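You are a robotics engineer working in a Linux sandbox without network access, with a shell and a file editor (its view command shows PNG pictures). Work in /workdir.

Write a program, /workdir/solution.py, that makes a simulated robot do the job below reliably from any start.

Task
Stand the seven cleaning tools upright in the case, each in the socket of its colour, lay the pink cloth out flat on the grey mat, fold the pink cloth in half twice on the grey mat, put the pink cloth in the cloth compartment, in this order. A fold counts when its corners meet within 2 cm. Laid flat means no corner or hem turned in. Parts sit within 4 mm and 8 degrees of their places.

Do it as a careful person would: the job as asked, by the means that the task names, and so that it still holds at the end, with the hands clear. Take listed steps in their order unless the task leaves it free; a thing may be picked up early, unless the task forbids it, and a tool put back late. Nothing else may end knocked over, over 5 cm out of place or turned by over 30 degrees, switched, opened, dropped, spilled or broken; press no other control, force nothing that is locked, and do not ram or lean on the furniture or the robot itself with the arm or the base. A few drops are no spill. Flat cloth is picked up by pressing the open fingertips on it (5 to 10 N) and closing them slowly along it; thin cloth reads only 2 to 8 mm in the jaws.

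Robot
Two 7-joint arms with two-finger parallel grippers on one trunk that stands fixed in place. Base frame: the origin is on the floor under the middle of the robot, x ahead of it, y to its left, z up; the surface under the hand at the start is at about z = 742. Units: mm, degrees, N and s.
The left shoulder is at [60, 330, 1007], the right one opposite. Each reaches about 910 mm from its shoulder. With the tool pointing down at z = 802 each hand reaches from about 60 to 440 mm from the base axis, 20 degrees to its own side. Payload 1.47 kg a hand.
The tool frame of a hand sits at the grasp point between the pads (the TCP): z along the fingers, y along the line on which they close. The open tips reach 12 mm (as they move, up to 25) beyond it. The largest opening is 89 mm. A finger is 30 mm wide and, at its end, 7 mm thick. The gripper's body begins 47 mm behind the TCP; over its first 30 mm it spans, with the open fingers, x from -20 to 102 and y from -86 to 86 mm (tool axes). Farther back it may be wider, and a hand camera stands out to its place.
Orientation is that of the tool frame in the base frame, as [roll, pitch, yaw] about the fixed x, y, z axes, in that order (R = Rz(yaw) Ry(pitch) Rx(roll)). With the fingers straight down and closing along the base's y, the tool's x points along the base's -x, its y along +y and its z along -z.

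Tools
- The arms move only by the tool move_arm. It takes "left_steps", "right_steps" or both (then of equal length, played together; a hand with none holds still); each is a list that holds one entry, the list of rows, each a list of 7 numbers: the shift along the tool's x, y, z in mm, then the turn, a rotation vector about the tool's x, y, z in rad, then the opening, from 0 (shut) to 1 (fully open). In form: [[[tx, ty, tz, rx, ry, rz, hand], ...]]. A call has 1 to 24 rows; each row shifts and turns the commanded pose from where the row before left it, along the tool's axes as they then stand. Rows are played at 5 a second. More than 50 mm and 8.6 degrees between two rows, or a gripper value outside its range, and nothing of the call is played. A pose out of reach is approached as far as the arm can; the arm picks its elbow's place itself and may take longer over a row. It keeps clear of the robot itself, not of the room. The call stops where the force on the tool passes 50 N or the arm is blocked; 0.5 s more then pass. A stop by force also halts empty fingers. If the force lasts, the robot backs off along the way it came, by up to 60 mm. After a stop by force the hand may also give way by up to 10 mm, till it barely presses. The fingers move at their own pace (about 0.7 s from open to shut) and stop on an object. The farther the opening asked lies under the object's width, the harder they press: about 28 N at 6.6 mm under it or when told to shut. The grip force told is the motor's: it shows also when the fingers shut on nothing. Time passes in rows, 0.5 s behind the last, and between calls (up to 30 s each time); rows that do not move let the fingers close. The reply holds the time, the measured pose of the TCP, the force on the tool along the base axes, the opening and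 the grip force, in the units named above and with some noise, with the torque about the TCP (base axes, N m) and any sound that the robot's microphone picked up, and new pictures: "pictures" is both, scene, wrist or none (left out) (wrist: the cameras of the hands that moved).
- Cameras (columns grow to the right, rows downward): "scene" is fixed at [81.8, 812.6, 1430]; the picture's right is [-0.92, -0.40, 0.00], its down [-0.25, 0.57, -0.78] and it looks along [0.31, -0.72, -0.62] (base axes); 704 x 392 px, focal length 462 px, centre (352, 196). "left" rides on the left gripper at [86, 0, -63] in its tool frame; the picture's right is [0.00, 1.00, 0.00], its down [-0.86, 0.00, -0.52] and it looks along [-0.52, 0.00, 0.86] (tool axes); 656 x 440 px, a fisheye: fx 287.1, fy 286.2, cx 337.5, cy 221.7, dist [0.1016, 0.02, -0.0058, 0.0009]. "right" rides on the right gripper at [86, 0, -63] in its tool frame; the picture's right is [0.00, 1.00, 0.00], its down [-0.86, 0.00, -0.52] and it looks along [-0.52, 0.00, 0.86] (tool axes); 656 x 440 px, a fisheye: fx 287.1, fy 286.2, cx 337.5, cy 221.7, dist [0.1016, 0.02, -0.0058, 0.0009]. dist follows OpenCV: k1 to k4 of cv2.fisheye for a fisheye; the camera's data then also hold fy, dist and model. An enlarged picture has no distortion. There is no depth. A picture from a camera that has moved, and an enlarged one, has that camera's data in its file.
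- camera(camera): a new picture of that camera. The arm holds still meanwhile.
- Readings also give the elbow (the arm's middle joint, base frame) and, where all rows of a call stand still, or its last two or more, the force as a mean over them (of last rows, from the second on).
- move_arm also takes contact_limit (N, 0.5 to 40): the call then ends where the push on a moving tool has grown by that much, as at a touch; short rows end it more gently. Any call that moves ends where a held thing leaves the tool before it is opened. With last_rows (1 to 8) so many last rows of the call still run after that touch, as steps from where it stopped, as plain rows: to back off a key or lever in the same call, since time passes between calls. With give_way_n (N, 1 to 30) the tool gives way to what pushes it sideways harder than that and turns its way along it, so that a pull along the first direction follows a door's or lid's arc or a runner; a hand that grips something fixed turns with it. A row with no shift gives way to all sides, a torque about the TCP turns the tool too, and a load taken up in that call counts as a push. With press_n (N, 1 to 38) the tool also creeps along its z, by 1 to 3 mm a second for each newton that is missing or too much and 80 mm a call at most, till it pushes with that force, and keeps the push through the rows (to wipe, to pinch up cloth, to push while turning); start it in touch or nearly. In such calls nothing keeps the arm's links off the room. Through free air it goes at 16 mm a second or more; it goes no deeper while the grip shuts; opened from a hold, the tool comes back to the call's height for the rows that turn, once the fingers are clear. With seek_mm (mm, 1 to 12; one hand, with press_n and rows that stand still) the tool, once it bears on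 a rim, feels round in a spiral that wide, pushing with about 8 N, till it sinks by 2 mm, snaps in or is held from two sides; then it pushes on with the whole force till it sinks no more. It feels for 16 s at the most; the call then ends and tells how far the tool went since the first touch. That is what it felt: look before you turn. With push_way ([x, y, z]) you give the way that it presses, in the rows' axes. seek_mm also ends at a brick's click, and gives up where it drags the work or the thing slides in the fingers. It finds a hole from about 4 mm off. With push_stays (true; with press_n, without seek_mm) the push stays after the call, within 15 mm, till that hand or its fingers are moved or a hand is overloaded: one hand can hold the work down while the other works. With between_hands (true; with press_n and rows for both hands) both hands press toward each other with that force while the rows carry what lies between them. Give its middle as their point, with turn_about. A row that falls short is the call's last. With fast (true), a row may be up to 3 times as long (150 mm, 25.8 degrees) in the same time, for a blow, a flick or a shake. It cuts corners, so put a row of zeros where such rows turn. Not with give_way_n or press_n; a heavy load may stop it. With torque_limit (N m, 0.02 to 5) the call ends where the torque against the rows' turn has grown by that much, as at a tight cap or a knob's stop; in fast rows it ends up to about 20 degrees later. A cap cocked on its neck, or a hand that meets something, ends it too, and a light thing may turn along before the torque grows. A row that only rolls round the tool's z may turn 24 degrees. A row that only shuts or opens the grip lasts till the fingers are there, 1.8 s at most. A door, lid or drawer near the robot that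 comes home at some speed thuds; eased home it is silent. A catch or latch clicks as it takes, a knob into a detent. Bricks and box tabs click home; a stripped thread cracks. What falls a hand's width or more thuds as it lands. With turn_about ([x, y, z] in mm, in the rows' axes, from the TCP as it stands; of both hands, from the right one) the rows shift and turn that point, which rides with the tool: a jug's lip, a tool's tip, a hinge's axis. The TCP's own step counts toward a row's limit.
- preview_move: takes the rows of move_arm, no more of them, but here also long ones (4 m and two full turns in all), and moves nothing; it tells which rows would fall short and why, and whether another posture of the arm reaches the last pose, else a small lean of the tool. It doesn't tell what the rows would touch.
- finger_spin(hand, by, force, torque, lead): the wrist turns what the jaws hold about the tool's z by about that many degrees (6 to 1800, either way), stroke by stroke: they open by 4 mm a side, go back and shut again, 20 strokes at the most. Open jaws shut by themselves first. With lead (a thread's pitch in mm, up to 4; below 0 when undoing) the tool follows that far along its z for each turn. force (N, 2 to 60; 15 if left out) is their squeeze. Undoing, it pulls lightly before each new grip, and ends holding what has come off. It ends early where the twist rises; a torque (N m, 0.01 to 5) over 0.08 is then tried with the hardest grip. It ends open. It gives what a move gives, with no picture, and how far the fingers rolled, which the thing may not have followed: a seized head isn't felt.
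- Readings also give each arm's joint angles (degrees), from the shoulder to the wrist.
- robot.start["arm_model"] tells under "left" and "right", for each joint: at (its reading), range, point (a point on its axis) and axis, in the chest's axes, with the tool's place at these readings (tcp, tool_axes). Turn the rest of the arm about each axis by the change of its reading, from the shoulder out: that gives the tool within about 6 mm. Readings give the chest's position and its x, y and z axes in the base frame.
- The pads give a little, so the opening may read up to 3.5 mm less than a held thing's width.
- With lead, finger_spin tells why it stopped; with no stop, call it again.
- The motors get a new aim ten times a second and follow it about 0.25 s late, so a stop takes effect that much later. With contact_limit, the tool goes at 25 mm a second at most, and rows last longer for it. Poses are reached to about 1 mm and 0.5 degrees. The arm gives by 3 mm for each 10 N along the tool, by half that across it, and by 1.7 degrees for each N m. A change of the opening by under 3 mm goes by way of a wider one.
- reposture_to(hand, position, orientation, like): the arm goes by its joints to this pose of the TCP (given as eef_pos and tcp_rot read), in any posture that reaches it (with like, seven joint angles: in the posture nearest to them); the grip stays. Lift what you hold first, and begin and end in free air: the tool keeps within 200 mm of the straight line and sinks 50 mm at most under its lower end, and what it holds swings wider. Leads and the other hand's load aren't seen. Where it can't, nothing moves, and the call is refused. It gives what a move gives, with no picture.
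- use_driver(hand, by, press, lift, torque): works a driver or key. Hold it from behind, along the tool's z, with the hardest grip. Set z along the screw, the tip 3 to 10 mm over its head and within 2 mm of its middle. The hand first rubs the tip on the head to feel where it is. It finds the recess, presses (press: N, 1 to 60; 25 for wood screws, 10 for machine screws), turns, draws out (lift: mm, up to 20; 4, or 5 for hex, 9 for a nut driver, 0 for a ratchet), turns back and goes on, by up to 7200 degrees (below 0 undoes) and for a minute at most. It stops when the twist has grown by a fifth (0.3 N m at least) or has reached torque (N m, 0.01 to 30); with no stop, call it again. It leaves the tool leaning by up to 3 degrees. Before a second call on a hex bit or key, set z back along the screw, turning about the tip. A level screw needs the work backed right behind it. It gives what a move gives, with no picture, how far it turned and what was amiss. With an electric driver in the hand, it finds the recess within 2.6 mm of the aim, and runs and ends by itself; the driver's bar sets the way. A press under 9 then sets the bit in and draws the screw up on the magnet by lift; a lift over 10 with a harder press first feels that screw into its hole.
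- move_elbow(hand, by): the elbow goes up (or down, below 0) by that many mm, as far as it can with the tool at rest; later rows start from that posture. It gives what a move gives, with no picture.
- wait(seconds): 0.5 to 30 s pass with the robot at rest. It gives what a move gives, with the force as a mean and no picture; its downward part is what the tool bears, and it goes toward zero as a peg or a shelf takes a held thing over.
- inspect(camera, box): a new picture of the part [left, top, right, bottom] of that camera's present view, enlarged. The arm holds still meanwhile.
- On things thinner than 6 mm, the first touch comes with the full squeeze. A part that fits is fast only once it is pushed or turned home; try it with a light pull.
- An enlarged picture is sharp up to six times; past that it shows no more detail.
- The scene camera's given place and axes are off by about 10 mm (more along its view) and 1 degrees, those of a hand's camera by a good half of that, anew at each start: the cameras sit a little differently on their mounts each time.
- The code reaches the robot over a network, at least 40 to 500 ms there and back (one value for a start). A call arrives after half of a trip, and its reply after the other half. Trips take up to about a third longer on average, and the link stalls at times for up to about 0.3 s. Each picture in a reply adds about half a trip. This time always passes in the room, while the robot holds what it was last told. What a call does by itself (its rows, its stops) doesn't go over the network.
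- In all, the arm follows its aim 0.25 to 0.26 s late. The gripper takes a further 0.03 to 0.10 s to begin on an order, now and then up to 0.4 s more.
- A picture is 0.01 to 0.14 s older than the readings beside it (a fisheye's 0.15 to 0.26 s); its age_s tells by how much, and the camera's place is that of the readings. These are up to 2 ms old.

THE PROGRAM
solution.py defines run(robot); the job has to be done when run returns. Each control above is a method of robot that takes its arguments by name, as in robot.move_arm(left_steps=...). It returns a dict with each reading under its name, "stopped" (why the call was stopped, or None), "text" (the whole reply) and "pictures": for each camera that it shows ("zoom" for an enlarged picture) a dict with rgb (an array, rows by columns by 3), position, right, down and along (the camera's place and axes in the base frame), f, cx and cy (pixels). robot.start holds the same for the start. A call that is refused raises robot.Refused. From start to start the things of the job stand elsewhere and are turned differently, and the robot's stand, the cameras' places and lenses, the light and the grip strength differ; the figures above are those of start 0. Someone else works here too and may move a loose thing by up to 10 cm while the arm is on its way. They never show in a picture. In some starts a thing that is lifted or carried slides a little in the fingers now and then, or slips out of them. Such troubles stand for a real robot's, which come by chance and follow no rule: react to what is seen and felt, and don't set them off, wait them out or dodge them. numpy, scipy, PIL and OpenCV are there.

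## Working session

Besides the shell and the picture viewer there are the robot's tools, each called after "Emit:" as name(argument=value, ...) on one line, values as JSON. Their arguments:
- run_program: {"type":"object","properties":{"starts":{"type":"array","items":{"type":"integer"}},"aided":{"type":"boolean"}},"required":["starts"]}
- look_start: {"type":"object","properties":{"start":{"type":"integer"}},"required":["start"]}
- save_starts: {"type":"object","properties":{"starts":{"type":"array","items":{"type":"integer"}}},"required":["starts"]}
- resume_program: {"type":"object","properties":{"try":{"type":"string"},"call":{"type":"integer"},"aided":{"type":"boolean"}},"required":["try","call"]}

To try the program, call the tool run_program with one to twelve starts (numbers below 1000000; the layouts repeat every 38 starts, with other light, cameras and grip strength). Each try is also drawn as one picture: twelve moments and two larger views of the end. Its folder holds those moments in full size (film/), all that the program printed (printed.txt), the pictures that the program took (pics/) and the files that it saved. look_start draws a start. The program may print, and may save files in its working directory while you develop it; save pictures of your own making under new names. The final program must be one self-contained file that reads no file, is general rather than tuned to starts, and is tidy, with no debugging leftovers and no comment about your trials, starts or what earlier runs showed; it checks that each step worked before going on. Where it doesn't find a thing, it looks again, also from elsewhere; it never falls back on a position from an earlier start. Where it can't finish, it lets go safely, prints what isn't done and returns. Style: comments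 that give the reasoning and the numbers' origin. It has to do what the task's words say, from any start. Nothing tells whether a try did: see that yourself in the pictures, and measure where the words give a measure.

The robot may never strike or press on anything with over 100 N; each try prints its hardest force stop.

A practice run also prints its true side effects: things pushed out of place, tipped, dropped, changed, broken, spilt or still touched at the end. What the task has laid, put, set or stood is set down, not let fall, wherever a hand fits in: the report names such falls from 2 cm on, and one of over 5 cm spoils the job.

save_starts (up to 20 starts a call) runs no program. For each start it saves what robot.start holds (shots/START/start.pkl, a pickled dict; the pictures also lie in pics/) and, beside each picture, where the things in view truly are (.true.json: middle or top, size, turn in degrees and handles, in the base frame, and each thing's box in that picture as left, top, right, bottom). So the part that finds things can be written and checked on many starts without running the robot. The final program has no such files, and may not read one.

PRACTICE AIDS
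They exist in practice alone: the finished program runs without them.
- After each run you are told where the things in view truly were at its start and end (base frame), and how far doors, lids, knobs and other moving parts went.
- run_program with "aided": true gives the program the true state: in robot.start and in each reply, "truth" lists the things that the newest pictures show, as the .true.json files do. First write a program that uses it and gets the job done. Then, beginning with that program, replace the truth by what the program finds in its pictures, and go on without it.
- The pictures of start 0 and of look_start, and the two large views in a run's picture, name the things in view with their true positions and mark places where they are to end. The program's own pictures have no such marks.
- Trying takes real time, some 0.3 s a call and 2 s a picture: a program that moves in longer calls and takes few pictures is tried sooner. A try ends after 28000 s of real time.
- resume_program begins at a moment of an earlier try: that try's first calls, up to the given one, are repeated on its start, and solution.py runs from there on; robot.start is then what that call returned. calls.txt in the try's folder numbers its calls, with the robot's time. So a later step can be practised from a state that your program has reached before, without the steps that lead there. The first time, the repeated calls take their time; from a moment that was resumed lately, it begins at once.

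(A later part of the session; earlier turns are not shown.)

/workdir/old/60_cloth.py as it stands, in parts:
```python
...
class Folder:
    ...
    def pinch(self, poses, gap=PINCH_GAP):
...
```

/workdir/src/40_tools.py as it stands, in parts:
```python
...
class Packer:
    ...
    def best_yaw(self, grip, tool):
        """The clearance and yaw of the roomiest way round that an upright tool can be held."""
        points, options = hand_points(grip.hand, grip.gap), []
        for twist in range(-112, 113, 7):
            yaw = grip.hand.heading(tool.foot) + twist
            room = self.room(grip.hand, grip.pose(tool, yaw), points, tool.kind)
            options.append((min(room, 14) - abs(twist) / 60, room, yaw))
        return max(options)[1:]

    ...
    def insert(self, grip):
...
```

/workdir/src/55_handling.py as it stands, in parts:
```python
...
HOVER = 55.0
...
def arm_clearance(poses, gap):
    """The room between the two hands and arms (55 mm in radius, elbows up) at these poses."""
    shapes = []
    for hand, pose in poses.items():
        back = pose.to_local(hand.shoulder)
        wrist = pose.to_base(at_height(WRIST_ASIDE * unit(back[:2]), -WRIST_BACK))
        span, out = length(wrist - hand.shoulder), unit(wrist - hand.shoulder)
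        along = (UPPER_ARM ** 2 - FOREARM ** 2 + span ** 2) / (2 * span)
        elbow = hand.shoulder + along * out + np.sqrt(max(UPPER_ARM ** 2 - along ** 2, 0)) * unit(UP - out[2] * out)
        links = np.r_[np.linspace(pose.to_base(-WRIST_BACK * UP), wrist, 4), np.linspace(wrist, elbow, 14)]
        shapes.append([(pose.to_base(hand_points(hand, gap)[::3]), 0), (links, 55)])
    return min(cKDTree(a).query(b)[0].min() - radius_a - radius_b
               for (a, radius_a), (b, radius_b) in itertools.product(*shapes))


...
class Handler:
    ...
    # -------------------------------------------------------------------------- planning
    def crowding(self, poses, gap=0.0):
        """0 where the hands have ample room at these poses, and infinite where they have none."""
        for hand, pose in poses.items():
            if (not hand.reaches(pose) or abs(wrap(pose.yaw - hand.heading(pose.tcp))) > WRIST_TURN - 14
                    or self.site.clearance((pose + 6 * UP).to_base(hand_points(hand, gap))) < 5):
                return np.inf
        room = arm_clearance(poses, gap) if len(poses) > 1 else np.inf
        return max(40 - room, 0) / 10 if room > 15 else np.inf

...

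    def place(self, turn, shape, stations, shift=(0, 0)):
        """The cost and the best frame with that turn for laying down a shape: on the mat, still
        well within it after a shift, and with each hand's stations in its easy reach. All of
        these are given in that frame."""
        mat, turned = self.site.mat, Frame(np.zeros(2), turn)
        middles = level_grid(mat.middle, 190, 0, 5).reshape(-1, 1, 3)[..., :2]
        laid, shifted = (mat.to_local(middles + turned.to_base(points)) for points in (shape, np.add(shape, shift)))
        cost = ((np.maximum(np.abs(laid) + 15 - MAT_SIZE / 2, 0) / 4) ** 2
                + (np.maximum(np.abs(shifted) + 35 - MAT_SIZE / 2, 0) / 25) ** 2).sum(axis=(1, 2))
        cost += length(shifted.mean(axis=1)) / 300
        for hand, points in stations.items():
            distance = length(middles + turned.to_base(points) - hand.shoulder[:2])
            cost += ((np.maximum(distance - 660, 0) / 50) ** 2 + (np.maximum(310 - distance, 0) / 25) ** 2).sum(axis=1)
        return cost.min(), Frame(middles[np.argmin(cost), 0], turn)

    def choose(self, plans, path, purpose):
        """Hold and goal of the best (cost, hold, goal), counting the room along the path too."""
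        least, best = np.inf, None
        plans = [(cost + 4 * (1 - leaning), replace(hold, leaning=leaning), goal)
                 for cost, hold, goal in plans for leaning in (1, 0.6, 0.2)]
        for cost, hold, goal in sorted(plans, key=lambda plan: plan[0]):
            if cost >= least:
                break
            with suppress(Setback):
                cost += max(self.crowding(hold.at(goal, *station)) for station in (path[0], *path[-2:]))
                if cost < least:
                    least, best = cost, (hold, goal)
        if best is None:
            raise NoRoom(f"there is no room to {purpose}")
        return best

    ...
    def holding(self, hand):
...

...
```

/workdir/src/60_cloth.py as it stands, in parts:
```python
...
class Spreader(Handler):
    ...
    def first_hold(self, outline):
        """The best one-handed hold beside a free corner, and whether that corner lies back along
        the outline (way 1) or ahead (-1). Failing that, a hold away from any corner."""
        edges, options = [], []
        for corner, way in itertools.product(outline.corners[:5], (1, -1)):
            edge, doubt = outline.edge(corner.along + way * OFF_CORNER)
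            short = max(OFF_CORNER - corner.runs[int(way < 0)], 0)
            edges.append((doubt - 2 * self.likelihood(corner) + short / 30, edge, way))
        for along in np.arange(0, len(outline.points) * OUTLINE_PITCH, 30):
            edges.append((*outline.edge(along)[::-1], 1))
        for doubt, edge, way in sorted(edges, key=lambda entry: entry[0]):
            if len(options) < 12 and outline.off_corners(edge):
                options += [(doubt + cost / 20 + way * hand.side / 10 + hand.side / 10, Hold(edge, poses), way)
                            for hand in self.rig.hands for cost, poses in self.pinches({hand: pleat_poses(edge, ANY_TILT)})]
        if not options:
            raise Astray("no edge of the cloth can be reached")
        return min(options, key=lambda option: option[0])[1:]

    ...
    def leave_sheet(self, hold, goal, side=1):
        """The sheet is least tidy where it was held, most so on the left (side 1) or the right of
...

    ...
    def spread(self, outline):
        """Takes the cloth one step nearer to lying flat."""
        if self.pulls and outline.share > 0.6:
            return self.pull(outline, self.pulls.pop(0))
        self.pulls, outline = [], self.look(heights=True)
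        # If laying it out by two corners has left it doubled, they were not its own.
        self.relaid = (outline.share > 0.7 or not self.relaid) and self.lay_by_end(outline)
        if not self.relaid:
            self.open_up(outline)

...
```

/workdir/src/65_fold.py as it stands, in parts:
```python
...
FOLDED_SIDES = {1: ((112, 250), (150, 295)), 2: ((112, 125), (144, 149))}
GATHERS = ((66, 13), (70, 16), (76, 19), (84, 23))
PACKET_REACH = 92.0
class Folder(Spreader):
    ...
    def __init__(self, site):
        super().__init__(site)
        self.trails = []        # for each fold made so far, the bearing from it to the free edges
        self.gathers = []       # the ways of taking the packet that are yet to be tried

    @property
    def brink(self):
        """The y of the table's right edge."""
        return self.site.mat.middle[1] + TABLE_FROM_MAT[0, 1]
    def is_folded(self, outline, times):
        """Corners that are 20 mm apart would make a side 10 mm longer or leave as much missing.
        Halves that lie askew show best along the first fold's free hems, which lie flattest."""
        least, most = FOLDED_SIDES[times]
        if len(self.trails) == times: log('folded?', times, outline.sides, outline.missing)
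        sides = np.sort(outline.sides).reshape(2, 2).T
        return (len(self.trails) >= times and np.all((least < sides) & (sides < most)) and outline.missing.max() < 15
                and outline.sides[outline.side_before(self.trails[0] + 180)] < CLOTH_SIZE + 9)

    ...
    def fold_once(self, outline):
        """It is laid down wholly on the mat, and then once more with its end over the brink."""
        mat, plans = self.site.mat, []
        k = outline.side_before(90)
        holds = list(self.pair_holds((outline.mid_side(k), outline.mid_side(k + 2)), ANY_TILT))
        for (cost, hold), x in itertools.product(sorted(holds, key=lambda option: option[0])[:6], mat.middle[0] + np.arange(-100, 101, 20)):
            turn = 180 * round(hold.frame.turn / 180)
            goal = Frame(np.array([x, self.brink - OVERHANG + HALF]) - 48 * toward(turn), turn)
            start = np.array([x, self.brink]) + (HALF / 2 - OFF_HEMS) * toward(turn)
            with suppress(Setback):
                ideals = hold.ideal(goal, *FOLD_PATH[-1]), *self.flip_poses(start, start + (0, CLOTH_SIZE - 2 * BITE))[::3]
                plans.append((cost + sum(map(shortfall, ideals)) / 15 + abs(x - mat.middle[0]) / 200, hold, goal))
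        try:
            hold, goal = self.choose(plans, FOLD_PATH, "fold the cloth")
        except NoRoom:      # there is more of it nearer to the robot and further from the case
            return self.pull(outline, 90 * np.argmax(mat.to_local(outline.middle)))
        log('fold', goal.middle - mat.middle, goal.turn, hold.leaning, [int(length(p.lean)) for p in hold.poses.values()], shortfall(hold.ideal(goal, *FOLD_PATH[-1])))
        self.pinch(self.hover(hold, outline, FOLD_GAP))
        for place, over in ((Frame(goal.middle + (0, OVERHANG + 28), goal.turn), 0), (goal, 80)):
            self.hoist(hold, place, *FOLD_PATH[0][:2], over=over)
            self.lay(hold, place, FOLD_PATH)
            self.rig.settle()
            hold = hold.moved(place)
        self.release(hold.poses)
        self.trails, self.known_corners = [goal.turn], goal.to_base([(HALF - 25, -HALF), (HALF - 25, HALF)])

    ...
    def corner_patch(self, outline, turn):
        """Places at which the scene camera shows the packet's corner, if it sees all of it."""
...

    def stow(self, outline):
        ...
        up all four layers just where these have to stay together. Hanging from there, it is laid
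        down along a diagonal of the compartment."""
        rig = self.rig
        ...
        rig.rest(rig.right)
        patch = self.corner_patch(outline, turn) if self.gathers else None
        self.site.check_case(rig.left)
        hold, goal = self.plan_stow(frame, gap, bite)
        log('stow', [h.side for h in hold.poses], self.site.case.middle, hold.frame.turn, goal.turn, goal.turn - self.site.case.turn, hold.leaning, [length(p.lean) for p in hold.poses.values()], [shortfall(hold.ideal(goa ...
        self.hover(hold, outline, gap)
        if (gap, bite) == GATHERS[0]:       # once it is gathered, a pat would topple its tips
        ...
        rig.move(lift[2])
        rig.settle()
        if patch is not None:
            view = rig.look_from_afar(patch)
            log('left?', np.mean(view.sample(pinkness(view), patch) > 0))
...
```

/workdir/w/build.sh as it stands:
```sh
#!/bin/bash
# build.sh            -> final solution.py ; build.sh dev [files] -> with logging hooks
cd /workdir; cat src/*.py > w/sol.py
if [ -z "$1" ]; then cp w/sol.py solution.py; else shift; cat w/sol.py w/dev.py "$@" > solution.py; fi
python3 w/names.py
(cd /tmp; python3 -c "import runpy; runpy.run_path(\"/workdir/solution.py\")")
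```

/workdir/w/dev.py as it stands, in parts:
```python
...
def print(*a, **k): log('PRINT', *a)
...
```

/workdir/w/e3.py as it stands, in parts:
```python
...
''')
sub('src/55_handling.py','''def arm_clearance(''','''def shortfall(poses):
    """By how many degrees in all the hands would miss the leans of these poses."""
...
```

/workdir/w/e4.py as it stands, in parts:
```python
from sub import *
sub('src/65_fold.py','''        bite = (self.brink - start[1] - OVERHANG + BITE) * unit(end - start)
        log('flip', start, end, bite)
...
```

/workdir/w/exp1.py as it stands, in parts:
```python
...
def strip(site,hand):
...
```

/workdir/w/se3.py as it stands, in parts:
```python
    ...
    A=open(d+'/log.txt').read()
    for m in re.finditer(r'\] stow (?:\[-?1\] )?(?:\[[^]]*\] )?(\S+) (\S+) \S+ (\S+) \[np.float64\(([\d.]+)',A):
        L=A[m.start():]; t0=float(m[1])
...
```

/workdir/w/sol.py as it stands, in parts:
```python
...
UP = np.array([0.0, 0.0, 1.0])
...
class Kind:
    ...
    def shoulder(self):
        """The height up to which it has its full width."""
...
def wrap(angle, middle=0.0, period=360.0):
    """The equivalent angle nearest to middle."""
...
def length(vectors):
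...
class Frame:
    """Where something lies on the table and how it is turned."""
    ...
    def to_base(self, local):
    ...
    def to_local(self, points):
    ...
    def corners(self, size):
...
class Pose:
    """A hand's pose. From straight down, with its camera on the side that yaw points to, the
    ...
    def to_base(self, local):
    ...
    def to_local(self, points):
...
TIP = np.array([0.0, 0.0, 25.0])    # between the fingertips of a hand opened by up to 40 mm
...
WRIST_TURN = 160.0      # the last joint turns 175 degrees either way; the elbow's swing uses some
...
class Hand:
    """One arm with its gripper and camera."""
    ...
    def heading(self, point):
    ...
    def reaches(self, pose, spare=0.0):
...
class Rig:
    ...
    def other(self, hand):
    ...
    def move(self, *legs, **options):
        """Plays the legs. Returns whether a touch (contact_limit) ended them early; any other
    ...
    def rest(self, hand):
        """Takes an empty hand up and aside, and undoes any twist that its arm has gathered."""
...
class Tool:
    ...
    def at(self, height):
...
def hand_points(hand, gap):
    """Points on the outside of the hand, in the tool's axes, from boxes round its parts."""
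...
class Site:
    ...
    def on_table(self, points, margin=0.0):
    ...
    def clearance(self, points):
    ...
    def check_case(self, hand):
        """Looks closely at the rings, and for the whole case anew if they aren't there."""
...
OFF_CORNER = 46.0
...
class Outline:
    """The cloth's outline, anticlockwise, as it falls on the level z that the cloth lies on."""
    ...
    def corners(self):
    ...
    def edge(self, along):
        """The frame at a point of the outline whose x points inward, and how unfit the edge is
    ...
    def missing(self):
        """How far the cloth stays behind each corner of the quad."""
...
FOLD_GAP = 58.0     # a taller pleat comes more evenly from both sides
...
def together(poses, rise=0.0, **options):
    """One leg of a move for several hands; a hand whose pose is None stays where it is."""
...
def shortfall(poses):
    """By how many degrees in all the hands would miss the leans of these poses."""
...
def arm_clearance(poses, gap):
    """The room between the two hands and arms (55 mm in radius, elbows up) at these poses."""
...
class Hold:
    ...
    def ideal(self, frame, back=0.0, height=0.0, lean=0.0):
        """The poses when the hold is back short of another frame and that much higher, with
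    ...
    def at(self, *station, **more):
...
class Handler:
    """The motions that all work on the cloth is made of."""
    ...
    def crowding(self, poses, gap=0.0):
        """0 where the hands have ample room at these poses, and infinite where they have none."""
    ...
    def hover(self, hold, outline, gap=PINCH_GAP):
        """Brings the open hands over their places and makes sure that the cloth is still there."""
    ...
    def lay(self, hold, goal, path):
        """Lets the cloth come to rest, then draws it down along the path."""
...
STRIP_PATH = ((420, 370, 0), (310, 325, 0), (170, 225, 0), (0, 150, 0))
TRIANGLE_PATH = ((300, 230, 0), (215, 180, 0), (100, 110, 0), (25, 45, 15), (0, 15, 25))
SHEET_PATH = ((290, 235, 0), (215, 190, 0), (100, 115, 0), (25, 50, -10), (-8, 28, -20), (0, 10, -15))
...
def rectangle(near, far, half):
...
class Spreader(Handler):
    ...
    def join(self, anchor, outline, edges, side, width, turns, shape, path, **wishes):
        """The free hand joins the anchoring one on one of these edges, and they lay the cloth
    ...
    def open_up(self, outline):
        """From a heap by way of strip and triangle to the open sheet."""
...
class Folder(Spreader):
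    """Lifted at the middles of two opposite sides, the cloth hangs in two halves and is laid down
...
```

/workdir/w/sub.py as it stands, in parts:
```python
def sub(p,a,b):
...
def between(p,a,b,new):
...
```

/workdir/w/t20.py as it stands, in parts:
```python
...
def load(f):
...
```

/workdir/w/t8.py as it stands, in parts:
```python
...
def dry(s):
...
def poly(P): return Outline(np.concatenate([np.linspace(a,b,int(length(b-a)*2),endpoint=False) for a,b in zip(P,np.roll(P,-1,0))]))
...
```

```bash
cd /workdir; grep -H '\] fold \[' runs/087_*/log.txt runs/094_*/log.txt runs/097_*/log.txt | sed -E 's/runs\/(...)_start([0-9]+).*fold/\1_\2/' | cut -c1-60 | paste - - -; sed -n '/^\[363 .*fold/,/FOLDED/p' runs/094_start168/log.txt | cut -c1-250 | grep -v -E 'elbow' | sed -E 's/F\[[^]]*\]//g' | tail -22; python3 w/mont.py 4 400 runs/094_start168/o0363.png runs/094_start168/o0396.png $(ls runs/097_start170/o*.png | sed -n '7,8p')
```

```text
087_45 [-52.  -76.5] 180 1 [11, 11] 15.0	087_64 [-52.  -76.5] 180 1 [12, 12] 6.0	087_66 [-52.  -76.5] 180 1 [12, 12] 6.0
087_67 [-52.  -76.5] 180 1 [11, 11] 0.0	087_68 [-12.  -76.5] 180 1 [12, 12] 3.0	087_69 [-52.  -76.5] 180 1 [11, 11] 30.0
087_72 [-52.  -76.5] 180 1 [12, 12] 6.0	087_75 [-52.  -76.5] 180 1 [12, 12] 9.0	087_88 [-52.  -76.5] 180 1 [12, 12] 6.0
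087_91 [-52.  -76.5] 180 1 [12, 11] 9.0	087_94 [  8.  -76.5] 180 1 [12, 12] 0.0	094_152 [ 28.  -76.5] 180 1 [12, 12] 0.0
094_153 [-52.  -76.5] 180 1 [12, 12] 9.0	094_155 [-52.  -76.5] 180 1 [12, 12] 15.0	094_157 [-52.  -76.5] 180 1 [12, 12] 15.0
094_160 [-52.  -76.5] 180 1 [12, 12] 9.0	094_163 [-52.  -76.5] 180 1 [11, 12] 18.0	094_165 [ 28.  -76.5] 180 1 [12, 12] 0.0
094_168 [-88.  -76.5] 0 1 [11, 11] 30.0	094_171 [-12.  -76.5] 180 1 [12, 12] 3.0	094_178 [-52.  -76.5] 180 1 [11, 11] 6.0
094_183 [-52.  -76.5] 180 1 [12, 12] 30.0	094_188 [-52.  -76.5] 180 1 [12, 12] 27.0	097_154 [-52.  -76.5] 180 1 [11, 11] 6.0
097_156 [-52.  -76.5] 180 1 [12, 12] 21.0	097_158 [-32.  -76.5] 180 1 [12, 12] 0.0	097_161 [-52.  -76.5] 180 1 [11, 11] 6.0
097_170 [ 28.  -76.5] 180 1 [11, 11] 0.0	097_170 [ 28.  -76.5] 180 1 [12, 12] 0.0	097_172 [-52.  -76.5] 180 1 [12, 12] 6.0
097_175 [-52.  -76.5] 180 1 [12, 12] 6.0	097_180 [-52.  -76.5] 180 1 [12, 12] 6.0	097_180 [-52.  -76.5] 180 1 [11, 11] 6.0
097_184 [-52.  -76.5] 180 1 [12, 12] 6.0	097_186 [-52.  -76.5] 180 1 [11, 11] 6.0	
[364 701s]   . e_arm 1  1r R [ 587.  -265.5 1079.9]  g88.5/0 J[ 18  -1 -11 103   0  64   0]  
[365 705s]   . e_arm 16  2r R [ 629.3 -381.1  840.8]  g58.6/0 J[  7  30 -20  99  26  57  65]  
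[366 707s]   . e_arm 1  1r L [ 362.1  501.3 1031.8]  g88.6/0 J[  4 -30 -27 131 -14  76   8]  
[367 712s]   . e_arm 20  3r L [ 636.3 -111.4  839.5]  g58.4/0 J[ 35  56  -1  55  12  62 -61]  
[370 715s]   . e_arm 4  1r L [ 634.7 -121.5  782.4]  g58.4/0 J[ 37  63  -3  53  15  58 -62] R [ 627.  -367.9  781.6]  g58.6/0 J[  9  36 -19 102  31  50  62]  
[371 716s]   . e_arm 1  1r L [ 635.6 -124.2  773.4]  g58.4/0 J[ 37  64  -3  52  15  58 -61] R [ 629.4 -367.2  773.2]  g58.6/0 J[  9  37 -19 101  31  49  62]  
[372 720s]   . e_arm 8 {'press_n': 8.0} 5r L [ 636.4 -126.4  766.8]  M[-23 -10   1] rot[11.9 -0.1] g57.7/2 J[ 37  65  -3  51  14  58 -61] R [ 629.9 -365.7  766.8]  M[-6  7  4] rot[-11.7  -0.3] g58.6/1 J[  9  37 -19 1
[373 728s]   . e_arm 12 {'press_n': 8.0} 21r L [ 634.5 -128.8  770.3]  M[-11  -2  -6] rot[12.3 -0.2] g5.6/4 J[ 37  64  -3  52  14  57 -61] R [ 629.2 -367.   770.4]  M[-12   9   7] rot[-11.7  -0. ] g2.2/28 J[  9  37 -
[374 729s]   . e_arm 4  6r L [ 635.8 -125.1  792.7]  g3.4/28 J[ 37  62  -3  52  14  60 -61] R [ 630.2 -367.4  795.4]  g2.2/28 J[  9  34 -20 101  30  52  64]  
[374 729s] pinched l 3.4 corner [ -24.4 -104.2   11.4]
[374 729s] pinched r 2.2 corner [26.5 99.1 21.9]
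[375 734s]   . e_arm 15  15r L [ 765.2 -157.   901.2]  g3.4/28 J[ 32  65   3  46  17  27 -69] R [ 770.6 -403.4  908.3]  g2.2/28 J[  0  51 -18  55  28  71  69]  
[376 735s]   . e_arm 4  4r L [ 764.6 -155.   902.3]  g3.4/28 J[ 32  64   4  48  18  26 -70] R [ 772.7 -405.8  907.3]  g2.2/28 J[ -1  52 -18  53  28  72  69]  
[377 741s]   . e_arm 24  18r L [ 555.5 -167.7  779.7]  g3.4/28 J[ 85  57 -43  97   2  10 -30] R [ 561.  -408.7  782.1]  g2.2/28 J[ -9  20  -4 130  64  25  14]  
[378 741s] ONCE max 43 [[134, -126, 1], [107, 145, 11], [110, 136, 1], [94, -142, 1]] top 33.0
[381 750s]   . e_arm 20  15r L [ 760.6 -200.7  894.6]  g3.4/27 J[ 25  72  24  49 -13   4 -56] R [ 771.9 -455.7  908.5]  g2.2/28 J[ -7  55 -15  47  25  74  68]  
[382 751s]   . e_arm 4  4r L [ 762.4 -201.7  896.5]  g3.4/27 J[ 25  73  25  48 -13   5 -56] R [ 771.4 -454.9  906.2]  g2.2/28 J[ -8  56 -14  46  25  75  68]  
[384 759s]   . e_arm 24  19r L [ 552.5 -212.9  776.3]  g3.4/28 J[ 83  61 -42  90 -15   8 -11] R [ 560.9 -459.   781.9]  g2.2/28 J[-18  22  -1 127  67  29   4]  
[385 759s] ONCE max 44 [[134, -123, -3], [107, 145, 11], [110, 137, 1], [94, -133, -19]] top 34.0
[387 764s]   . e_arm 9  5r L [ 501.1 -212.8  786.7]  g20.1/0 J[ 93  57 -46  99 -16   8  -7] R [ 528.1 -461.2  791.8]  g19.7/0 J[-19  16  -2 133  67  30   2]  
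[388 765s]   . e_arm 4  1r L [ 499.9 -211.5  864.7]  g20.1/0 J[ 94  46 -47 101 -18  14 -11] R [ 526.4 -459.6  871.1]  g19.7/0 J[-18   4  -5 135  52  36  18]  
[389 765s] FOLDED max 43 [[47, -199, -3], [19, 69, 11], [22, 61, 1], [8, -206, -20]] top 15.0
```

View /workdir/w/a.png

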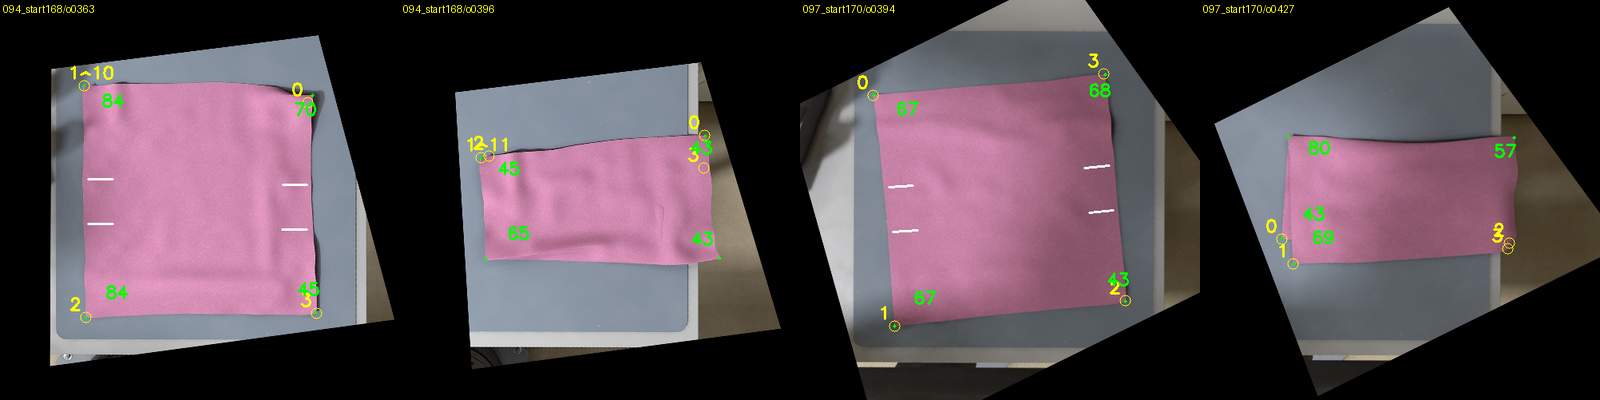

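```bash
cd /workdir; cat w/sub.py; cat > /tmp/p.py <<'EOF'
import sys; sys.path.insert(0,'w')
from sub import sub
sub('src/65_fold.py', """        self.pinch(self.hover(hold, outline, FOLD_GAP))
""", """        self.pinch(self.hover(hold, outline, FOLD_GAP))
        if max(hand.gap for hand in hold.poses) > self.thickest_pleat:
            self.thickest_pleat += 2        # a crease may make it come out the same way each time
            self.rig.move(together(hold.poses, 8, stride=10))
            return self.leave_sheet(hold, goal)
""")
sub('src/65_fold.py', """        self.gathers = []       # the ways of taking the packet that are yet to be tried
""", """        self.gathers = []       # the ways of taking the packet that are yet to be tried
        # A plain pleat reads 2 to 5 mm. A thicker one is rolled up from one side, which would
        # leave that half some 15 mm short.
        self.thickest_pleat = 6.0
""")
sub('src/65_fold.py', "GATHERS = ((66, 13), (70, 16), (76, 19), (84, 23))", "GATHERS = ((68, 15), (72, 17), (78, 20), (84, 23))")
sub('src/65_fold.py', "outline.missing.max() < 15\n", "outline.missing.max() < 11 + 2 * times\n")
sub('src/65_fold.py', """        patch = self.corner_patch(outline, turn) if self.gathers else None
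        self.site.check_case(rig.left)
""", """        patch = self.corner_patch(outline, turn)
        self.site.check_case(rig.left)
        if patch is None:       # the arm may have been in the way
            patch = self.corner_patch(outline, turn)
""")
sub('src/65_fold.py', "        if patch is not None:\n", "        if patch is not None and self.gathers:\n")
sub('src/60_cloth.py', "        if self.pulls and outline.share > 0.6:\n", "        # Pulls don't undo a hem that is turned over on top, so they go on only while they gain.\n        if self.pulls and outline.share > np.interp(len(self.pulls), (3, 6), (0.9, 0.6)):\n")
sub('src/60_cloth.py', """        edges, options = [], []
        for corner, way in itertools.product(outline.corners[:5], (1, -1)):""", """        edges, options = [], []
        # The other hand will have to reach all over the mat, and does so upright to 720 mm.
        strains = {hand: max(length(self.site.mat.middle - self.rig.other(hand).shoulder[:2]) - 720, 0) / 50 + hand.side / 10
                   for hand in self.rig.hands}
        for corner, way in itertools.product(outline.corners[:5], (1, -1)):""")
sub('src/60_cloth.py', "way * hand.side / 10 + hand.side / 10, Hold", "way * hand.side / 10 + strains[hand], Hold")
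sub('src/40_tools.py', """        for twist in range(-112, 113, 7):
""", """        most = 112 if abs(grip.tilt) < 50 else 63       # a steep tilt to the side winds the wrist further
        for twist in range(-most, most + 1, 7):
""")
EOF
python3 /tmp/p.py; cat w/t12.py; cat w/exp3.py; python3 - <<'EOF'
import json,glob,collections
r=collections.defaultdict(list)
for f in glob.glob('/workdir/shots/*/pics/*scene*.true.json'):
    n=int(f.split('/')[3]); T=json.load(open(f)); T=T if isinstance(T,list) else T.get('things',T)
    for t in T:
        if 'mat' in t['name']: r[tuple(int(round(v)) for v in (t.get('centre') or t.get('top'))[:2])].append(n%38)
for k in sorted(r): print(k,sorted(set(r[k])))
EOF
```

```text
def sub(p,a,b):
    p='/workdir/'+p; s=open(p).read(); assert s.count(a)==1,(s.count(a),a); open(p,'w').write(s.replace(a,b))
def between(p,a,b,new):
    p='/workdir/'+p; s=open(p).read(); i=s.index(a); j=s.index(b,i) if b else len(s); open(p,'w').write(s[:i]+new+s[j:])
from t8 import *
import sol
def go(s,off):
    site=dry(s); site.tools={k:site.socket(k) for k in KINDS}; f=Folder(site); out=[]; rig=site.rig
    sol.log=lambda *a: a[0]=='flip' or out.append(' '.join('%.1f'%v if isinstance(v,float) else str(np.round(v).astype(int)) if isinstance(v,(list,np.ndarray)) else str(v) for v in a))
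    sol.Outline.still_in=sol.Site.check_case=lambda *a: True; sol.Hand.look=sol.Hand.look_closely=lambda *a: None
    G=[]; lay=f.lay
    def lay2(h,g,p): G.append(g); lay(h,g,p)
    f.lay=lay2; t=time.time(); fp=f.flip_poses; F=[]
    def fp2(*a): F.append(fp(*a)); return F[-1]
    f.flip_poses=fp2
    try:
        f.fold_once(poly(site.mat.to_base(off+rectangle(-HALF,HALF,HALF)))); rig.rest(rig.left); rig.rest(rig.right)
        P=G[-1].to_base(rectangle(-24,112,HALF)); f.fold_again(poly(P)); out.append(str([int(shortfall(i)) for i in F[-1]]))
        P[:,1]=np.maximum(P[:,1],P[:,1].mean()); rig.rest(rig.right); f.stow(poly(P))
    except Setback as e: out.append('SETBACK %s'%e)
    print(s,site.mat.middle,' '.join(out).replace('  ',' ').replace('[ ','['),'sim %d cpu %d'%(rig.robot.n,time.time()-t))
import os
for s in map(int,sys.argv[1:]): go(s,np.array(eval(os.environ.get("OFF","[25,0]"))))
Packer.step=lambda s: (s.site.tools or s.site.find_tools() or s.site.tools.update({k:s.site.socket(k) for k in KINDS if 0})) or True
_run=run
def run(robot):
    try: _run(Spy(robot))
    except TimeoutError: log('TIME')
    except Exception: log(traceback.format_exc())
LIMIT=440
(410, -155) [0, 13, 18]
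(510, -155) [2, 9, 12, 20, 23, 28, 33, 34]
(510, -105) [29]
(510, -55) [6, 19, 30]
(560, -155) [3, 5, 7, 21]
(560, -105) [1, 8, 10, 15, 37]
(560, -55) [14, 26, 32, 35]
(610, -155) [22, 24, 31]
(610, -105) [25, 27, 36]
(610, -55) [4]
(610, 45) [11]
(660, -255) [16]
```

```bash
cd /workdir; sed -i 's/upright to 720 mm/upright to about 740 mm/; s/shoulder\[:2\]) - 720, 0)/shoulder[:2]) - 740, 0)/' src/60_cloth.py; ls w/t*.py; cat w/t8.py; grep -l open_up w/t*.py
```

```text
w/t1.py
w/t10.py
w/t11.py
w/t12.py
w/t13.py
w/t14.py
w/t15.py
w/t16.py
w/t17.py
w/t2.py
w/t20.py
w/t21.py
w/t22.py
w/t23.py
w/t24.py
w/t25.py
w/t26.py
w/t3.py
w/t4.py
w/t5.py
w/t6.py
w/t7.py
w/t8.py
w/t9.py
w/tab.py
# dry run of the cloth motions with a kinematic fake robot
from t4 import *
class Dry:
    def __init__(s,start): s.start=start; s.r=dict(start); s.n=0
    def move_arm(s,**k):
        for h,side in (('left',1),('right',-1)):
            for row in k.get(h+'_steps',[[]])[0][:4 if k.get('contact_limit')==2 else 99]:
                assert length(np.array(row[:3]))<50.01 and np.degrees(length(np.array(row[3:6])))<8.61,row
                R=Rotation.from_euler('xyz',s.r[h+'_tcp_rot'],degrees=True)
                s.r[h+'_eef_pos']=s.r[h+'_eef_pos']+R.apply(row[:3]); s.r[h+'_tcp_rot']=(R*Rotation.from_rotvec(row[3:6])).as_euler('xyz',degrees=True); s.r[h+'_finger_gap']=max(2.4,89*row[6]); s.r[h+'_joint angles']=EASY_POSTURE
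        s.n+=len(next(iter(k.values()))[0])*.2+.5
        s.r['stopped']='as much as was asked' if k.get('contact_limit')==2 else None; return s.r
    def __getattr__(s,n): return lambda **k: s.r
def dry(s):
    site=fake(s); site.tools={k:site.socket(k) for k in KINDS}; site.rig.robot=Dry(site.rig.robot.start)
    for h in site.rig.hands: site.rig.rest(h)
    return site
def poly(P): return Outline(np.concatenate([np.linspace(a,b,int(length(b-a)*2),endpoint=False) for a,b in zip(P,np.roll(P,-1,0))]))
if __name__=='__main__':
  for s in (0,1,11,16):
    site=dry(s); f=Folder(site); M=site.mat.to_base
    outs=iter([poly(M([(-60,-60),(60,-60),(60,60),(-60,60)])),poly(M([(-165,140),(40,-125),(140,-115),(130,-20)])),poly(M([(-140,140),(-140,-140),(140,-140),(140,140)]))])
    f.look=lambda *a: next(outs); import sol; sol.log=print; t=time.time()
    f.spread(); print(s,site.rig.robot.n,time.time()-t)
w/t9.py
```

```bash
cd /workdir; w/build.sh dev w/hooks.py w/exp4.py; cat > w/t27.py <<'EOF'
from t8 import *
import sol, os
from multiprocessing import Pool
def go(a):
    s,rot,force=a
    site=dry(s); f=Folder(site); out=[]; rig=site.rig
    sol.log=lambda *a: a[0] in('anchor',) and out.append('%s %s'%(a[1][0],a[2]))
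    sol.Outline.still_in=lambda *a: True; sol.Hand.look=sol.Hand.look_closely=lambda *a: None
    G=[]; lay=f.lay; W=[0]
    def lay2(h,g,p):
        G.append(g); out.append('%s t%d @%s sf%s'%({STRIP_PATH:'STRIP',TRIANGLE_PATH:'TRI',SHEET_PATH:'SHEET'}[p],g.turn,np.round(g.middle-site.mat.middle).astype(int),[int(shortfall(h.ideal(g,*x))) for x in (p[0],p[-1])])); lay(h,g,p)
    f.lay=lay2
    fh=f.first_hold
    def fh2(o):
        if force:
            P=f.pinches; f.pinches=lambda opt,*a: P(opt,*a) if list(opt)[0].side==force[0] else []
            E=o.edge; o.edge=lambda al:(E(al)[0],E(al)[1]+5*(min(abs(wrap(al-c.along-force[1]*OFF_CORNER,0,len(o.points)/2)) for c in o.corners)>1))
        r=fh(o); W[0]=r[1]
        if force: del f.pinches
        return r
    f.first_hold=fh2
    def far(hand,strip):
        o=poly(strip.to_base([(100,-70),(220,-65),(285,0),(220,65),(100,70)]))
        c=max(o.corners,key=lambda c:length(c.at-strip.middle)); return o,[o.edge(c.along+w*OFF_CORNER)[0] for w in (1,-1)]
    def apex(hand,way):
        g=G[-1]; o=poly(g.to_base([(0,-190),(190,0),(0,190)])); c=max(o.corners,key=lambda c:g.to_local(c.at)[0])
        rig.rest(hand); return o,[o.edge(c.along+w*OFF_CORNER)[0] for w in (way,)]
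    f.far_edges=far; f.apex_edges=apex
    try: f.open_up(poly(Frame(site.mat.middle,rot).to_base(rectangle(-70,70,70))))
    except Setback as e: out.append('SETBACK %s'%e)
    return ' '.join([str(s),str(rot)]+out).replace('  ',' ').replace('[ ','[')
with Pool(6) as p:
    for l in p.map(go,[(int(s),r,fo) for s in sys.argv[1:] for fo in ((1,1),(1,-1),(-1,1),(-1,-1)) for r in (0,45)]): print(l)
EOF
cd w; time python3 t27.py 16 22
```

```text
16 0 l 1 STRIP t-140 @[115 190] sf[30, 39] TRI t20 @[-125  10] sf[48, 0]
16 45 l 1 STRIP t-140 @[115 190] sf[30, 33] TRI t20 @[-125  10] sf[48, 0]
16 0 l -1 STRIP t-140 @[115 190] sf[30, 39] TRI t-150 @[10 20] sf[0, 9]
16 45 l -1 STRIP t-140 @[115 190] sf[30, 33] TRI t-150 @[10 20] sf[0, 9]
16 0 r 1 STRIP t60 @[-190 -155] sf[12, 0] STRIP t60 @[-180 -130] sf[11, 0] STRIP t50 @[-190 -80] sf[29, 0] SETBACK the second hand found no place on the cloth
16 45 r 1 STRIP t60 @[-190 -155] sf[11, 0] STRIP t50 @[-190 -100] sf[27, 0] STRIP t50 @[-190 -80] sf[30, 0] SETBACK the second hand found no place on the cloth
16 0 r -1 STRIP t60 @[-190 -155] sf[11, 0] TRI t20 @[-125  15] sf[54, 0]
16 45 r -1 STRIP t60 @[-190 -155] sf[12, 0] TRI t19 @[-125  15] sf[54, 0]
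22 0 l 1 STRIP t-130 @[90 190] sf[21, 6] TRI t10 @[-140  0] sf[21, 15] SHEET t-180 @[145 25] sf[0, 0]
22 45 l 1 STRIP t-130 @[90 190] sf[21, 6] TRI t10 @[-140  0] sf[21, 15] SHEET t-180 @[145 25] sf[0, 0]
22 0 l -1 STRIP t-130 @[90 190] sf[21, 6] TRI t-160 @[65 5] sf[0, 14] SHEET t0 @[-155  25] sf[21, 0]
22 45 l -1 STRIP t-130 @[90 190] sf[21, 6] TRI t-160 @[65 5] sf[0, 14] SHEET t0 @[-155  25] sf[21, 0]
22 0 r 1 STRIP t130 @[95 -135] sf[0, 0] TRI t180 @[40 0] sf[0, 14] SHEET t0 @[-155 -25] sf[27, 0]
22 45 r 1 STRIP t130 @[95 -135] sf[0, 0] TRI t180 @[40 0] sf[0, 15] SHEET t0 @[-155 -25] sf[27, 0]
22 0 r -1 STRIP t130 @[95 -135] sf[0, 0] TRI t10 @[-145  5] sf[27, 12] SHEET t185 @[140 -10] sf[0, 0]
22 45 r -1 STRIP t130 @[95 -135] sf[0, 0] TRI t10 @[-145  5] sf[27, 12] SHEET t185 @[140 -10] sf[0, 0]
real	0m10.640s
user	0m19.167s
sys	0m0.301s
```

```bash
cd /workdir/w; sed -e '/^with Pool/,$d' t27.py > t28.py; cat >> t28.py <<'EOF'
ch=Handler.choose
def ch2(self,plans,path,purpose):
    plans=list(plans)
    if path==SHEET_PATH:
        for c,h,g in plans[::2]:
            try:
                P=[h.at(g,*st) for st in (path[0],*path[-2:])]
                print(' plan %.1f'%c,g.turn,g.middle,[round(self.crowding(p),1) for p in P],[int(arm_clearance(p,0)) for p in P],[[int(wrap(q.yaw-k.heading(q.tcp))) for k,q in p.items()] for p in P],[[int(self.site.clearance(q.to_base(hand_points(k,0)))) for k,q in p.items()] for p in P])
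            except Setback as e: print(' plan %.1f'%c,g.turn,g.middle,e)
    return ch(self,plans,path,purpose)
Handler.choose=ch2
for fo in ((1,-1),(1,1)): print(go((16,0,fo)))
EOF
python3 t28.py | sed 's/np.float64//g' | awk '!s[$0]++' | cut -c1-200 | head -40
```

```text
16 0 l -1 STRIP t-140 @[115 190] sf[30, 39] TRI t-150 @[10 20] sf[0, 9]
 plan 27.3 -190.0 [ 790. -260.] the left hand can't reach [ 821. -130.  770.]
 plan 19.0 -180.0 [ 790. -230.] [0.0, inf, inf] [115, 127, 128] [[-46, -87], [-62, -86], [-61, -87]] [[212, 234], [-11, 25], [-13, 7]]
 plan 22.8 -170.0 [ 780. -225.] [0.0, inf, inf] [115, 118, 122] [[-31, -72], [-51, -77], [-50, -77]] [[234, 234], [0, 25], [-10, 7]]
 plan 19.0 -180.0 [ 790. -230.] [0.0, inf, inf] [53, 66, 67] [[-46, 92], [-62, 93], [-61, 92]] [[212, 234], [-11, 25], [-13, 7]]
 plan 22.8 -170.0 [ 780. -225.] [0.0, inf, inf] [53, 56, 60] [[-31, 107], [-51, 102], [-50, 102]] [[234, 234], [0, 25], [-10, 7]]
 plan 27.3 -190.0 [ 790. -260.] the left hand can't reach [ 821. -131.  770.]
 plan 22.8 -170.0 [ 780. -225.] [0.0, inf, inf] [115, 118, 122] [[-31, -72], [-51, -77], [-50, -77]] [[234, 234], [0, 25], [-9, 7]]
 plan 22.8 -170.0 [ 780. -225.] [0.0, inf, inf] [53, 56, 60] [[-31, 107], [-51, 102], [-50, 102]] [[234, 234], [0, 25], [-9, 7]]
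 plan 27.6 -190.0 [ 790. -260.] the left hand can't reach [ 820. -135.  770.]
 plan 19.4 -180.0 [ 790. -230.] [0.0, inf, inf] [115, 127, 130] [[-45, -87], [-61, -86], [-61, -86]] [[213, 234], [-8, 25], [-12, 7]]
 plan 23.3 -170.0 [ 780. -225.] [0.0, inf, inf] [115, 122, 126] [[-30, -71], [-50, -76], [-49, -77]] [[234, 234], [-3, 25], [-6, 7]]
 plan 19.4 -180.0 [ 790. -230.] [0.0, inf, inf] [53, 66, 70] [[-45, 92], [-61, 93], [-61, 93]] [[213, 234], [-8, 25], [-12, 7]]
 plan 23.3 -170.0 [ 780. -225.] [0.0, inf, inf] [53, 60, 64] [[-30, 108], [-50, 103], [-49, 102]] [[234, 234], [-3, 25], [-6, 7]]
16 0 l 1 STRIP t-140 @[115 190] sf[30, 39] TRI t20 @[-125  10] sf[48, 0]
```

```bash
cd /workdir/w; sed -e '/^with Pool/,$d' t27.py > t28.py; cat >> t28.py <<'EOF'
pi=Handler.pinches
def pi2(self,options,gap=FOLD_GAP):
    r=list(pi(self,options,gap))
    if len(options)>1:
        (a,A),(b,B)=options.items(); p=A[0][1]
        print('first',p.tcp,p.yaw,p.lean,self.crowding({a:p},gap),a.reaches(p),self.site.clearance((p+6*UP).to_base(hand_points(a,gap))),self.site.clearance((p+6*UP).to_base(hand_points(a,0))),len(r))
        print('   ',[(c,self.crowding({b:Pose(q.tcp,wrap(q.yaw,b.heading(q.tcp)),q.lean)},gap),int(arm_clearance({a:p,b:q},gap))) for c,q in B], B[0][1].tcp)
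    return r
Handler.pinches=pi2
for fo in ((1,-1),): print(go((16,0,fo)))
EOF
python3 t28.py | sed 's/np.float64//g' | awk '!s[$0]++' | cut -c1-320 | head -40
```

```text
first [754.75487412 -62.70496976 916.89801273] -140.00002114255653 [ 12.24430591 -37.6383478 ] 0.0 True 42.52374544979495 63.50699443672362 6Traceback (most recent call last):
  File "/workdir/w/t28.py", line 41, in <module>
    for fo in ((1,-1),): print(go((16,0,fo)))
                               ~~^^^^^^^^^^^
  File "/workdir/w/t28.py", line 29, in go
    try: f.open_up(poly(Frame(site.mat.middle,rot).to_base(rectangle(-70,70,70))))
         ~~~~~~~~~^^^^^^^^^^^^^^^^^^^^^^^^^^^^^^^^^^^^^^^^^^^^^^^^^^^^^^^^^^^^^^^^
  File "/workdir/w/sol.py", line 1937, in open_up
    if self.join(anchor, outline, edges, way, 300, way * np.arange(-40, 21, 10), TRIANGLE, TRIANGLE_PATH, sequel=apex_cost):
       ~~~~~~~~~^^^^^^^^^^^^^^^^^^^^^^^^^^^^^^^^^^^^^^^^^^^^^^^^^^^^^^^^^^^^^^^^^^^^^^^^^^^^^^^^^^^^^^^^^^^^^^^^^^^^^^^^^^^
  File "/workdir/w/sol.py", line 1883, in join
    options = self.pinches({first: [(0, first.pose)], second: pleat_poses(edge, ANY_TILT)})
  File "/workdir/w/t28.py", line 38, in pi2
    print('   ',[(c,self.crowding({b:Pose(q.tcp,wrap(q.yaw,b.heading(q.tcp)),q.lean)},gap),int(arm_clearance({a:p,b:q},gap))) for c,q in B], B[0][1].tcp)
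                                                                                                                                             ~^^^
TypeError: 'generator' object is not subscriptable
```

```bash
cd /workdir/w; sed -i 's/^    r=list(pi(self,options,gap))/    options={k:list(v) for k,v in options.items()}; r=list(pi(self,options,gap)); np.set_printoptions(precision=0,suppress=True)/' t28.py; python3 t28.py | sed 's/np.float64//g' | awk '!s[$0]++' | cut -c1-360 | head -40
```

```text
first [755. -63. 917.] -140.00002114255653 [ 12. -38.] 0.0 True 42.52374544979495 63.50699443672362 6
    [(0, 0.0, 119), (0, 0.0, 129), (1, 0.0, 122), (1, 0.0, 156), (2, 0.0, 128), (2, 0.0, 179), (3, 0.0, 98), (3, 0.0, 90), (4, 0.0, 49), (4, 0.0, 43), (5, 0.0, 145), (5, 0.0, 202), (6, 0.0, 6), (6, 0.0, 5), (7, 0.0, -16), (7, 0.0, -16)] [ 604. -236.  768.]
first [ 604. -106.  781.] -58.41445716454771 [ -7. -18.] inf True 3.2880159424964184 18.463359963726138 0
    [(0, 0.0, 82), (0, 0.0, 132), (1, 0.0, 94), (1, 0.0, 147), (2, 0.0, 111), (2, 0.0, 162), (3, 0.0, 74), (3, 0.0, 112), (4, 0.0, 66), (4, 0.0, 88), (5, 0.0, 134), (5, 0.0, 175), (6, 0.0, 54), (6, 0.0, 61), (7, 0.0, 33), (7, 0.0, 32)] [ 554. -327.  768.]
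16 0 l -1 STRIP t-140 @[115 190] sf[30, 39] TRI t-150 @[10 20] sf[0, 9]
```

```bash
cd /workdir; cat > /tmp/p.py <<'EOF'
import sys; sys.path.insert(0,'w')
from sub import sub, between
between('src/55_handling.py', "    def crowding(self, poses, gap=0.0):", "    def place(self", '''    def fits(self, poses, gap=0.0):
        """Whether each hand, taken alone, has both reach and room at its pose."""
        return all(hand.reaches(pose) and abs(wrap(pose.yaw - hand.heading(pose.tcp))) <= WRIST_TURN - 14
                   and self.site.clearance((pose + 6 * UP).to_base(hand_points(hand, gap))) >= 5
                   for hand, pose in poses.items())

    def pinches(self, options, gap=FOLD_GAP):
        """(cost, poses) for the combinations of each hand's options that there is room for."""
        usable = [[(cost, hand, Pose(pose.tcp, wrap(pose.yaw, hand.heading(pose.tcp)), pose.lean)) for cost, pose in choices
                   if self.holding(hand) or self.site.on_table(pose.to_base(TIP), 15) and hand.reaches(pose + 50 * UP)
                   and self.fits({hand: pose}, gap)][:6]
                  for hand, choices in options.items()]
        for combination in itertools.product(*usable):
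            poses = {hand: pose for _, hand, pose in combination}
            cost = sum(cost + (wrap(pose.yaw - hand.heading(pose.tcp)) / 170) ** 4 for cost, hand, pose in combination)
            cost += crowding(poses, gap)
            hovering = {hand: pose + (0 if self.holding(hand) else HOVER) * UP for hand, pose in poses.items()}
            if cost < np.inf and arm_clearance(hovering, gap) >= 5:
                yield cost, poses

''')
sub('src/55_handling.py', """                cost += max(self.crowding(hold.at(goal, *station)) for station in (path[0], *path[-2:]))
""", """                stations = [hold.at(goal, *station) for station in (path[0], *path[-2:])]
                cost += max(map(crowding, stations)) if all(map(self.fits, stations)) else np.inf
""")
sub('src/55_handling.py', """    return min(cKDTree(a).query(b)[0].min() - radius_a - radius_b
               for (a, radius_a), (b, radius_b) in itertools.product(*shapes))
""", """    return min((cKDTree(a).query(b)[0].min() - radius_a - radius_b for arms in itertools.combinations(shapes, 2)
                for (a, radius_a), (b, radius_b) in itertools.product(*arms)), default=np.inf)


def crowding(poses, gap=0.0):
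    \"\"\"A cost: 0 where the arms have ample room between them, and infinite where they have none.\"\"\"
    room = arm_clearance(poses, gap)
    return max(40 - room, 0) / 10 if room > 15 else np.inf
""")
EOF
python3 /tmp/p.py; grep -n crowding src/*.py | cut -c1-150; w/build.sh dev w/hooks.py w/exp4.py; cd w; python3 t27.py 16 0 11 2
```

```text
src/55_handling.py:41:def crowding(poses, gap=0.0):
src/55_handling.py:125:            cost += crowding(poses, gap)
src/55_handling.py:155:                cost += max(map(crowding, stations)) if all(map(self.fits, stations)) else np.inf
16 0 l 1 STRIP t-140 @[115 190] sf[30, 39] TRI t20 @[-125  10] sf[48, 0]
16 45 l 1 STRIP t-140 @[115 190] sf[30, 33] TRI t20 @[-125  10] sf[48, 0]
16 0 l -1 STRIP t-140 @[115 190] sf[30, 39] TRI t-150 @[10 20] sf[0, 9] SHEET t0 @[-155  25] sf[51, 0]
16 45 l -1 STRIP t-140 @[115 190] sf[30, 33] TRI t-150 @[10 20] sf[0, 9] SHEET t0 @[-155  25] sf[51, 0]
16 0 r 1 STRIP t60 @[-190 -155] sf[12, 0] STRIP t60 @[-180 -130] sf[11, 0] STRIP t50 @[-190 -80] sf[29, 0] SETBACK the second hand found no place on the cloth
16 45 r 1 STRIP t60 @[-190 -155] sf[11, 0] STRIP t50 @[-190 -100] sf[27, 0] STRIP t50 @[-190 -80] sf[30, 0] SETBACK the second hand found no place on the cloth
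16 0 r -1 STRIP t60 @[-190 -155] sf[11, 0] TRI t20 @[-125  15] sf[54, 0]
16 45 r -1 STRIP t60 @[-190 -155] sf[12, 0] TRI t19 @[-125  15] sf[54, 0]
0 0 l 1 STRIP t-120 @[105 190] sf[14, 0] TRI t0 @[-60  0] sf[0, 30] SETBACK the left wrist can't turn that far
0 45 l 1 STRIP t-120 @[105 190] sf[15, 0] TRI t0 @[-60  0] sf[0, 30] SHEET t-180 @[155 25] sf[12, 0]
0 0 l -1 STRIP t-120 @[105 190] sf[14, 0] TRI t-180 @[175  5] sf[14, 0] SHEET t-5 @[-125  30] sf[0, 0]
0 45 l -1 STRIP t-120 @[105 190] sf[15, 0] TRI t-160 @[125 -10] sf[3, 0] SHEET t0 @[-130  25] sf[0, 0]
0 0 r 1 STRIP t120 @[120 -190] sf[0, 0] TRI t140 @[70 35] sf[0, 0] SHEET t5 @[-120 -25] sf[0, 0]
0 45 r 1 STRIP t120 @[120 -190] sf[0, 0] TRI t140 @[70 35] sf[0, 0] SHEET t5 @[-120 -25] sf[0, 0]
0 0 r -1 STRIP t120 @[120 -190] sf[0, 0] TRI t0 @[-45  0] sf[0, 30] SHEET t180 @[155 -25] sf[15, 0]
0 45 r -1 STRIP t120 @[120 -190] sf[0, 0] TRI t0 @[-45  0] sf[0, 30] SHEET t180 @[155 -25] sf[15, 0]
11 0 l 1 STRIP t-120 @[75 175] sf[6, 0] TRI t0 @[-155  0] sf[18, 24] SHEET t-180 @[145 25] sf[0, 0]
11 45 l 1 STRIP t-120 @[75 175] sf[6, 0] TRI t0 @[-155  0] sf[18, 24] SETBACK the left wrist can't turn that far
11 0 l -1 STRIP t-120 @[75 175] sf[5, 0] TRI t-190 @[65 0] sf[0, 14] SHEET t0 @[-155  25] sf[18, 0]
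11 45 l -1 STRIP t-120 @[75 175] sf[5, 0] TRI t-190 @[65 0] sf[0, 15] SHEET t0 @[-155  25] sf[18, 0]
11 0 r 1 STRIP t120 @[75 -190] sf[15, 0] TRI t170 @[55 0] sf[0, 15] SHEET t0 @[-155 -25] sf[18, 0]
11 45 r 1 STRIP t120 @[75 -190] sf[15, 0] TRI t170 @[55 0] sf[0, 14] SHEET t0 @[-155 -25] sf[18, 0]
11 0 r -1 STRIP t120 @[75 -190] sf[15, 0] TRI t0 @[-160  0] sf[18, 24] SHEET t180 @[145 -25] sf[0, 0]
11 45 r -1 STRIP t120 @[75 -190] sf[15, 0] TRI t0 @[-160  0] sf[18, 24] SHEET t180 @[145 -25] sf[0, 0]
2 0 l 1 STRIP t-130 @[130 190] sf[14, 0] TRI t20 @[-75 -5] sf[9, 6] SHEET t-180 @[155 25] sf[0, 0]
2 45 l 1 STRIP t-130 @[130 190] sf[14, 0] TRI t10 @[-75  0] sf[9, 15] SETBACK the left wrist can't turn that far
2 0 l -1 STRIP t-130 @[130 190] sf[14, 0] TRI t-160 @[65 5] sf[0, 0] SHEET t0 @[-155  25] sf[0, 0]
2 45 l -1 STRIP t-130 @[130 190] sf[15, 0] TRI t-160 @[65 5] sf[0, 0] SHEET t0 @[-155  25] sf[0, 0]
2 0 r 1 STRIP t120 @[85 -175] sf[0, 0] TRI t180 @[115  0] sf[0, 12] SHEET t0 @[-155 -25] sf[3, 0]
2 45 r 1 STRIP t120 @[85 -175] sf[0, 0] TRI t180 @[115  0] sf[0, 12] SHEET t0 @[-155 -25] sf[3, 0]
2 0 r -1 STRIP t120 @[85 -175] sf[0, 0] TRI t20 @[-85 -5] sf[12, 6] SHEET t180 @[155 -25] sf[0, 0]
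2 45 r -1 STRIP t120 @[85 -175] sf[0, 0] TRI t20 @[-85 -5] sf[12, 6] SHEET t180 @[155 -25] sf[0, 0]
```

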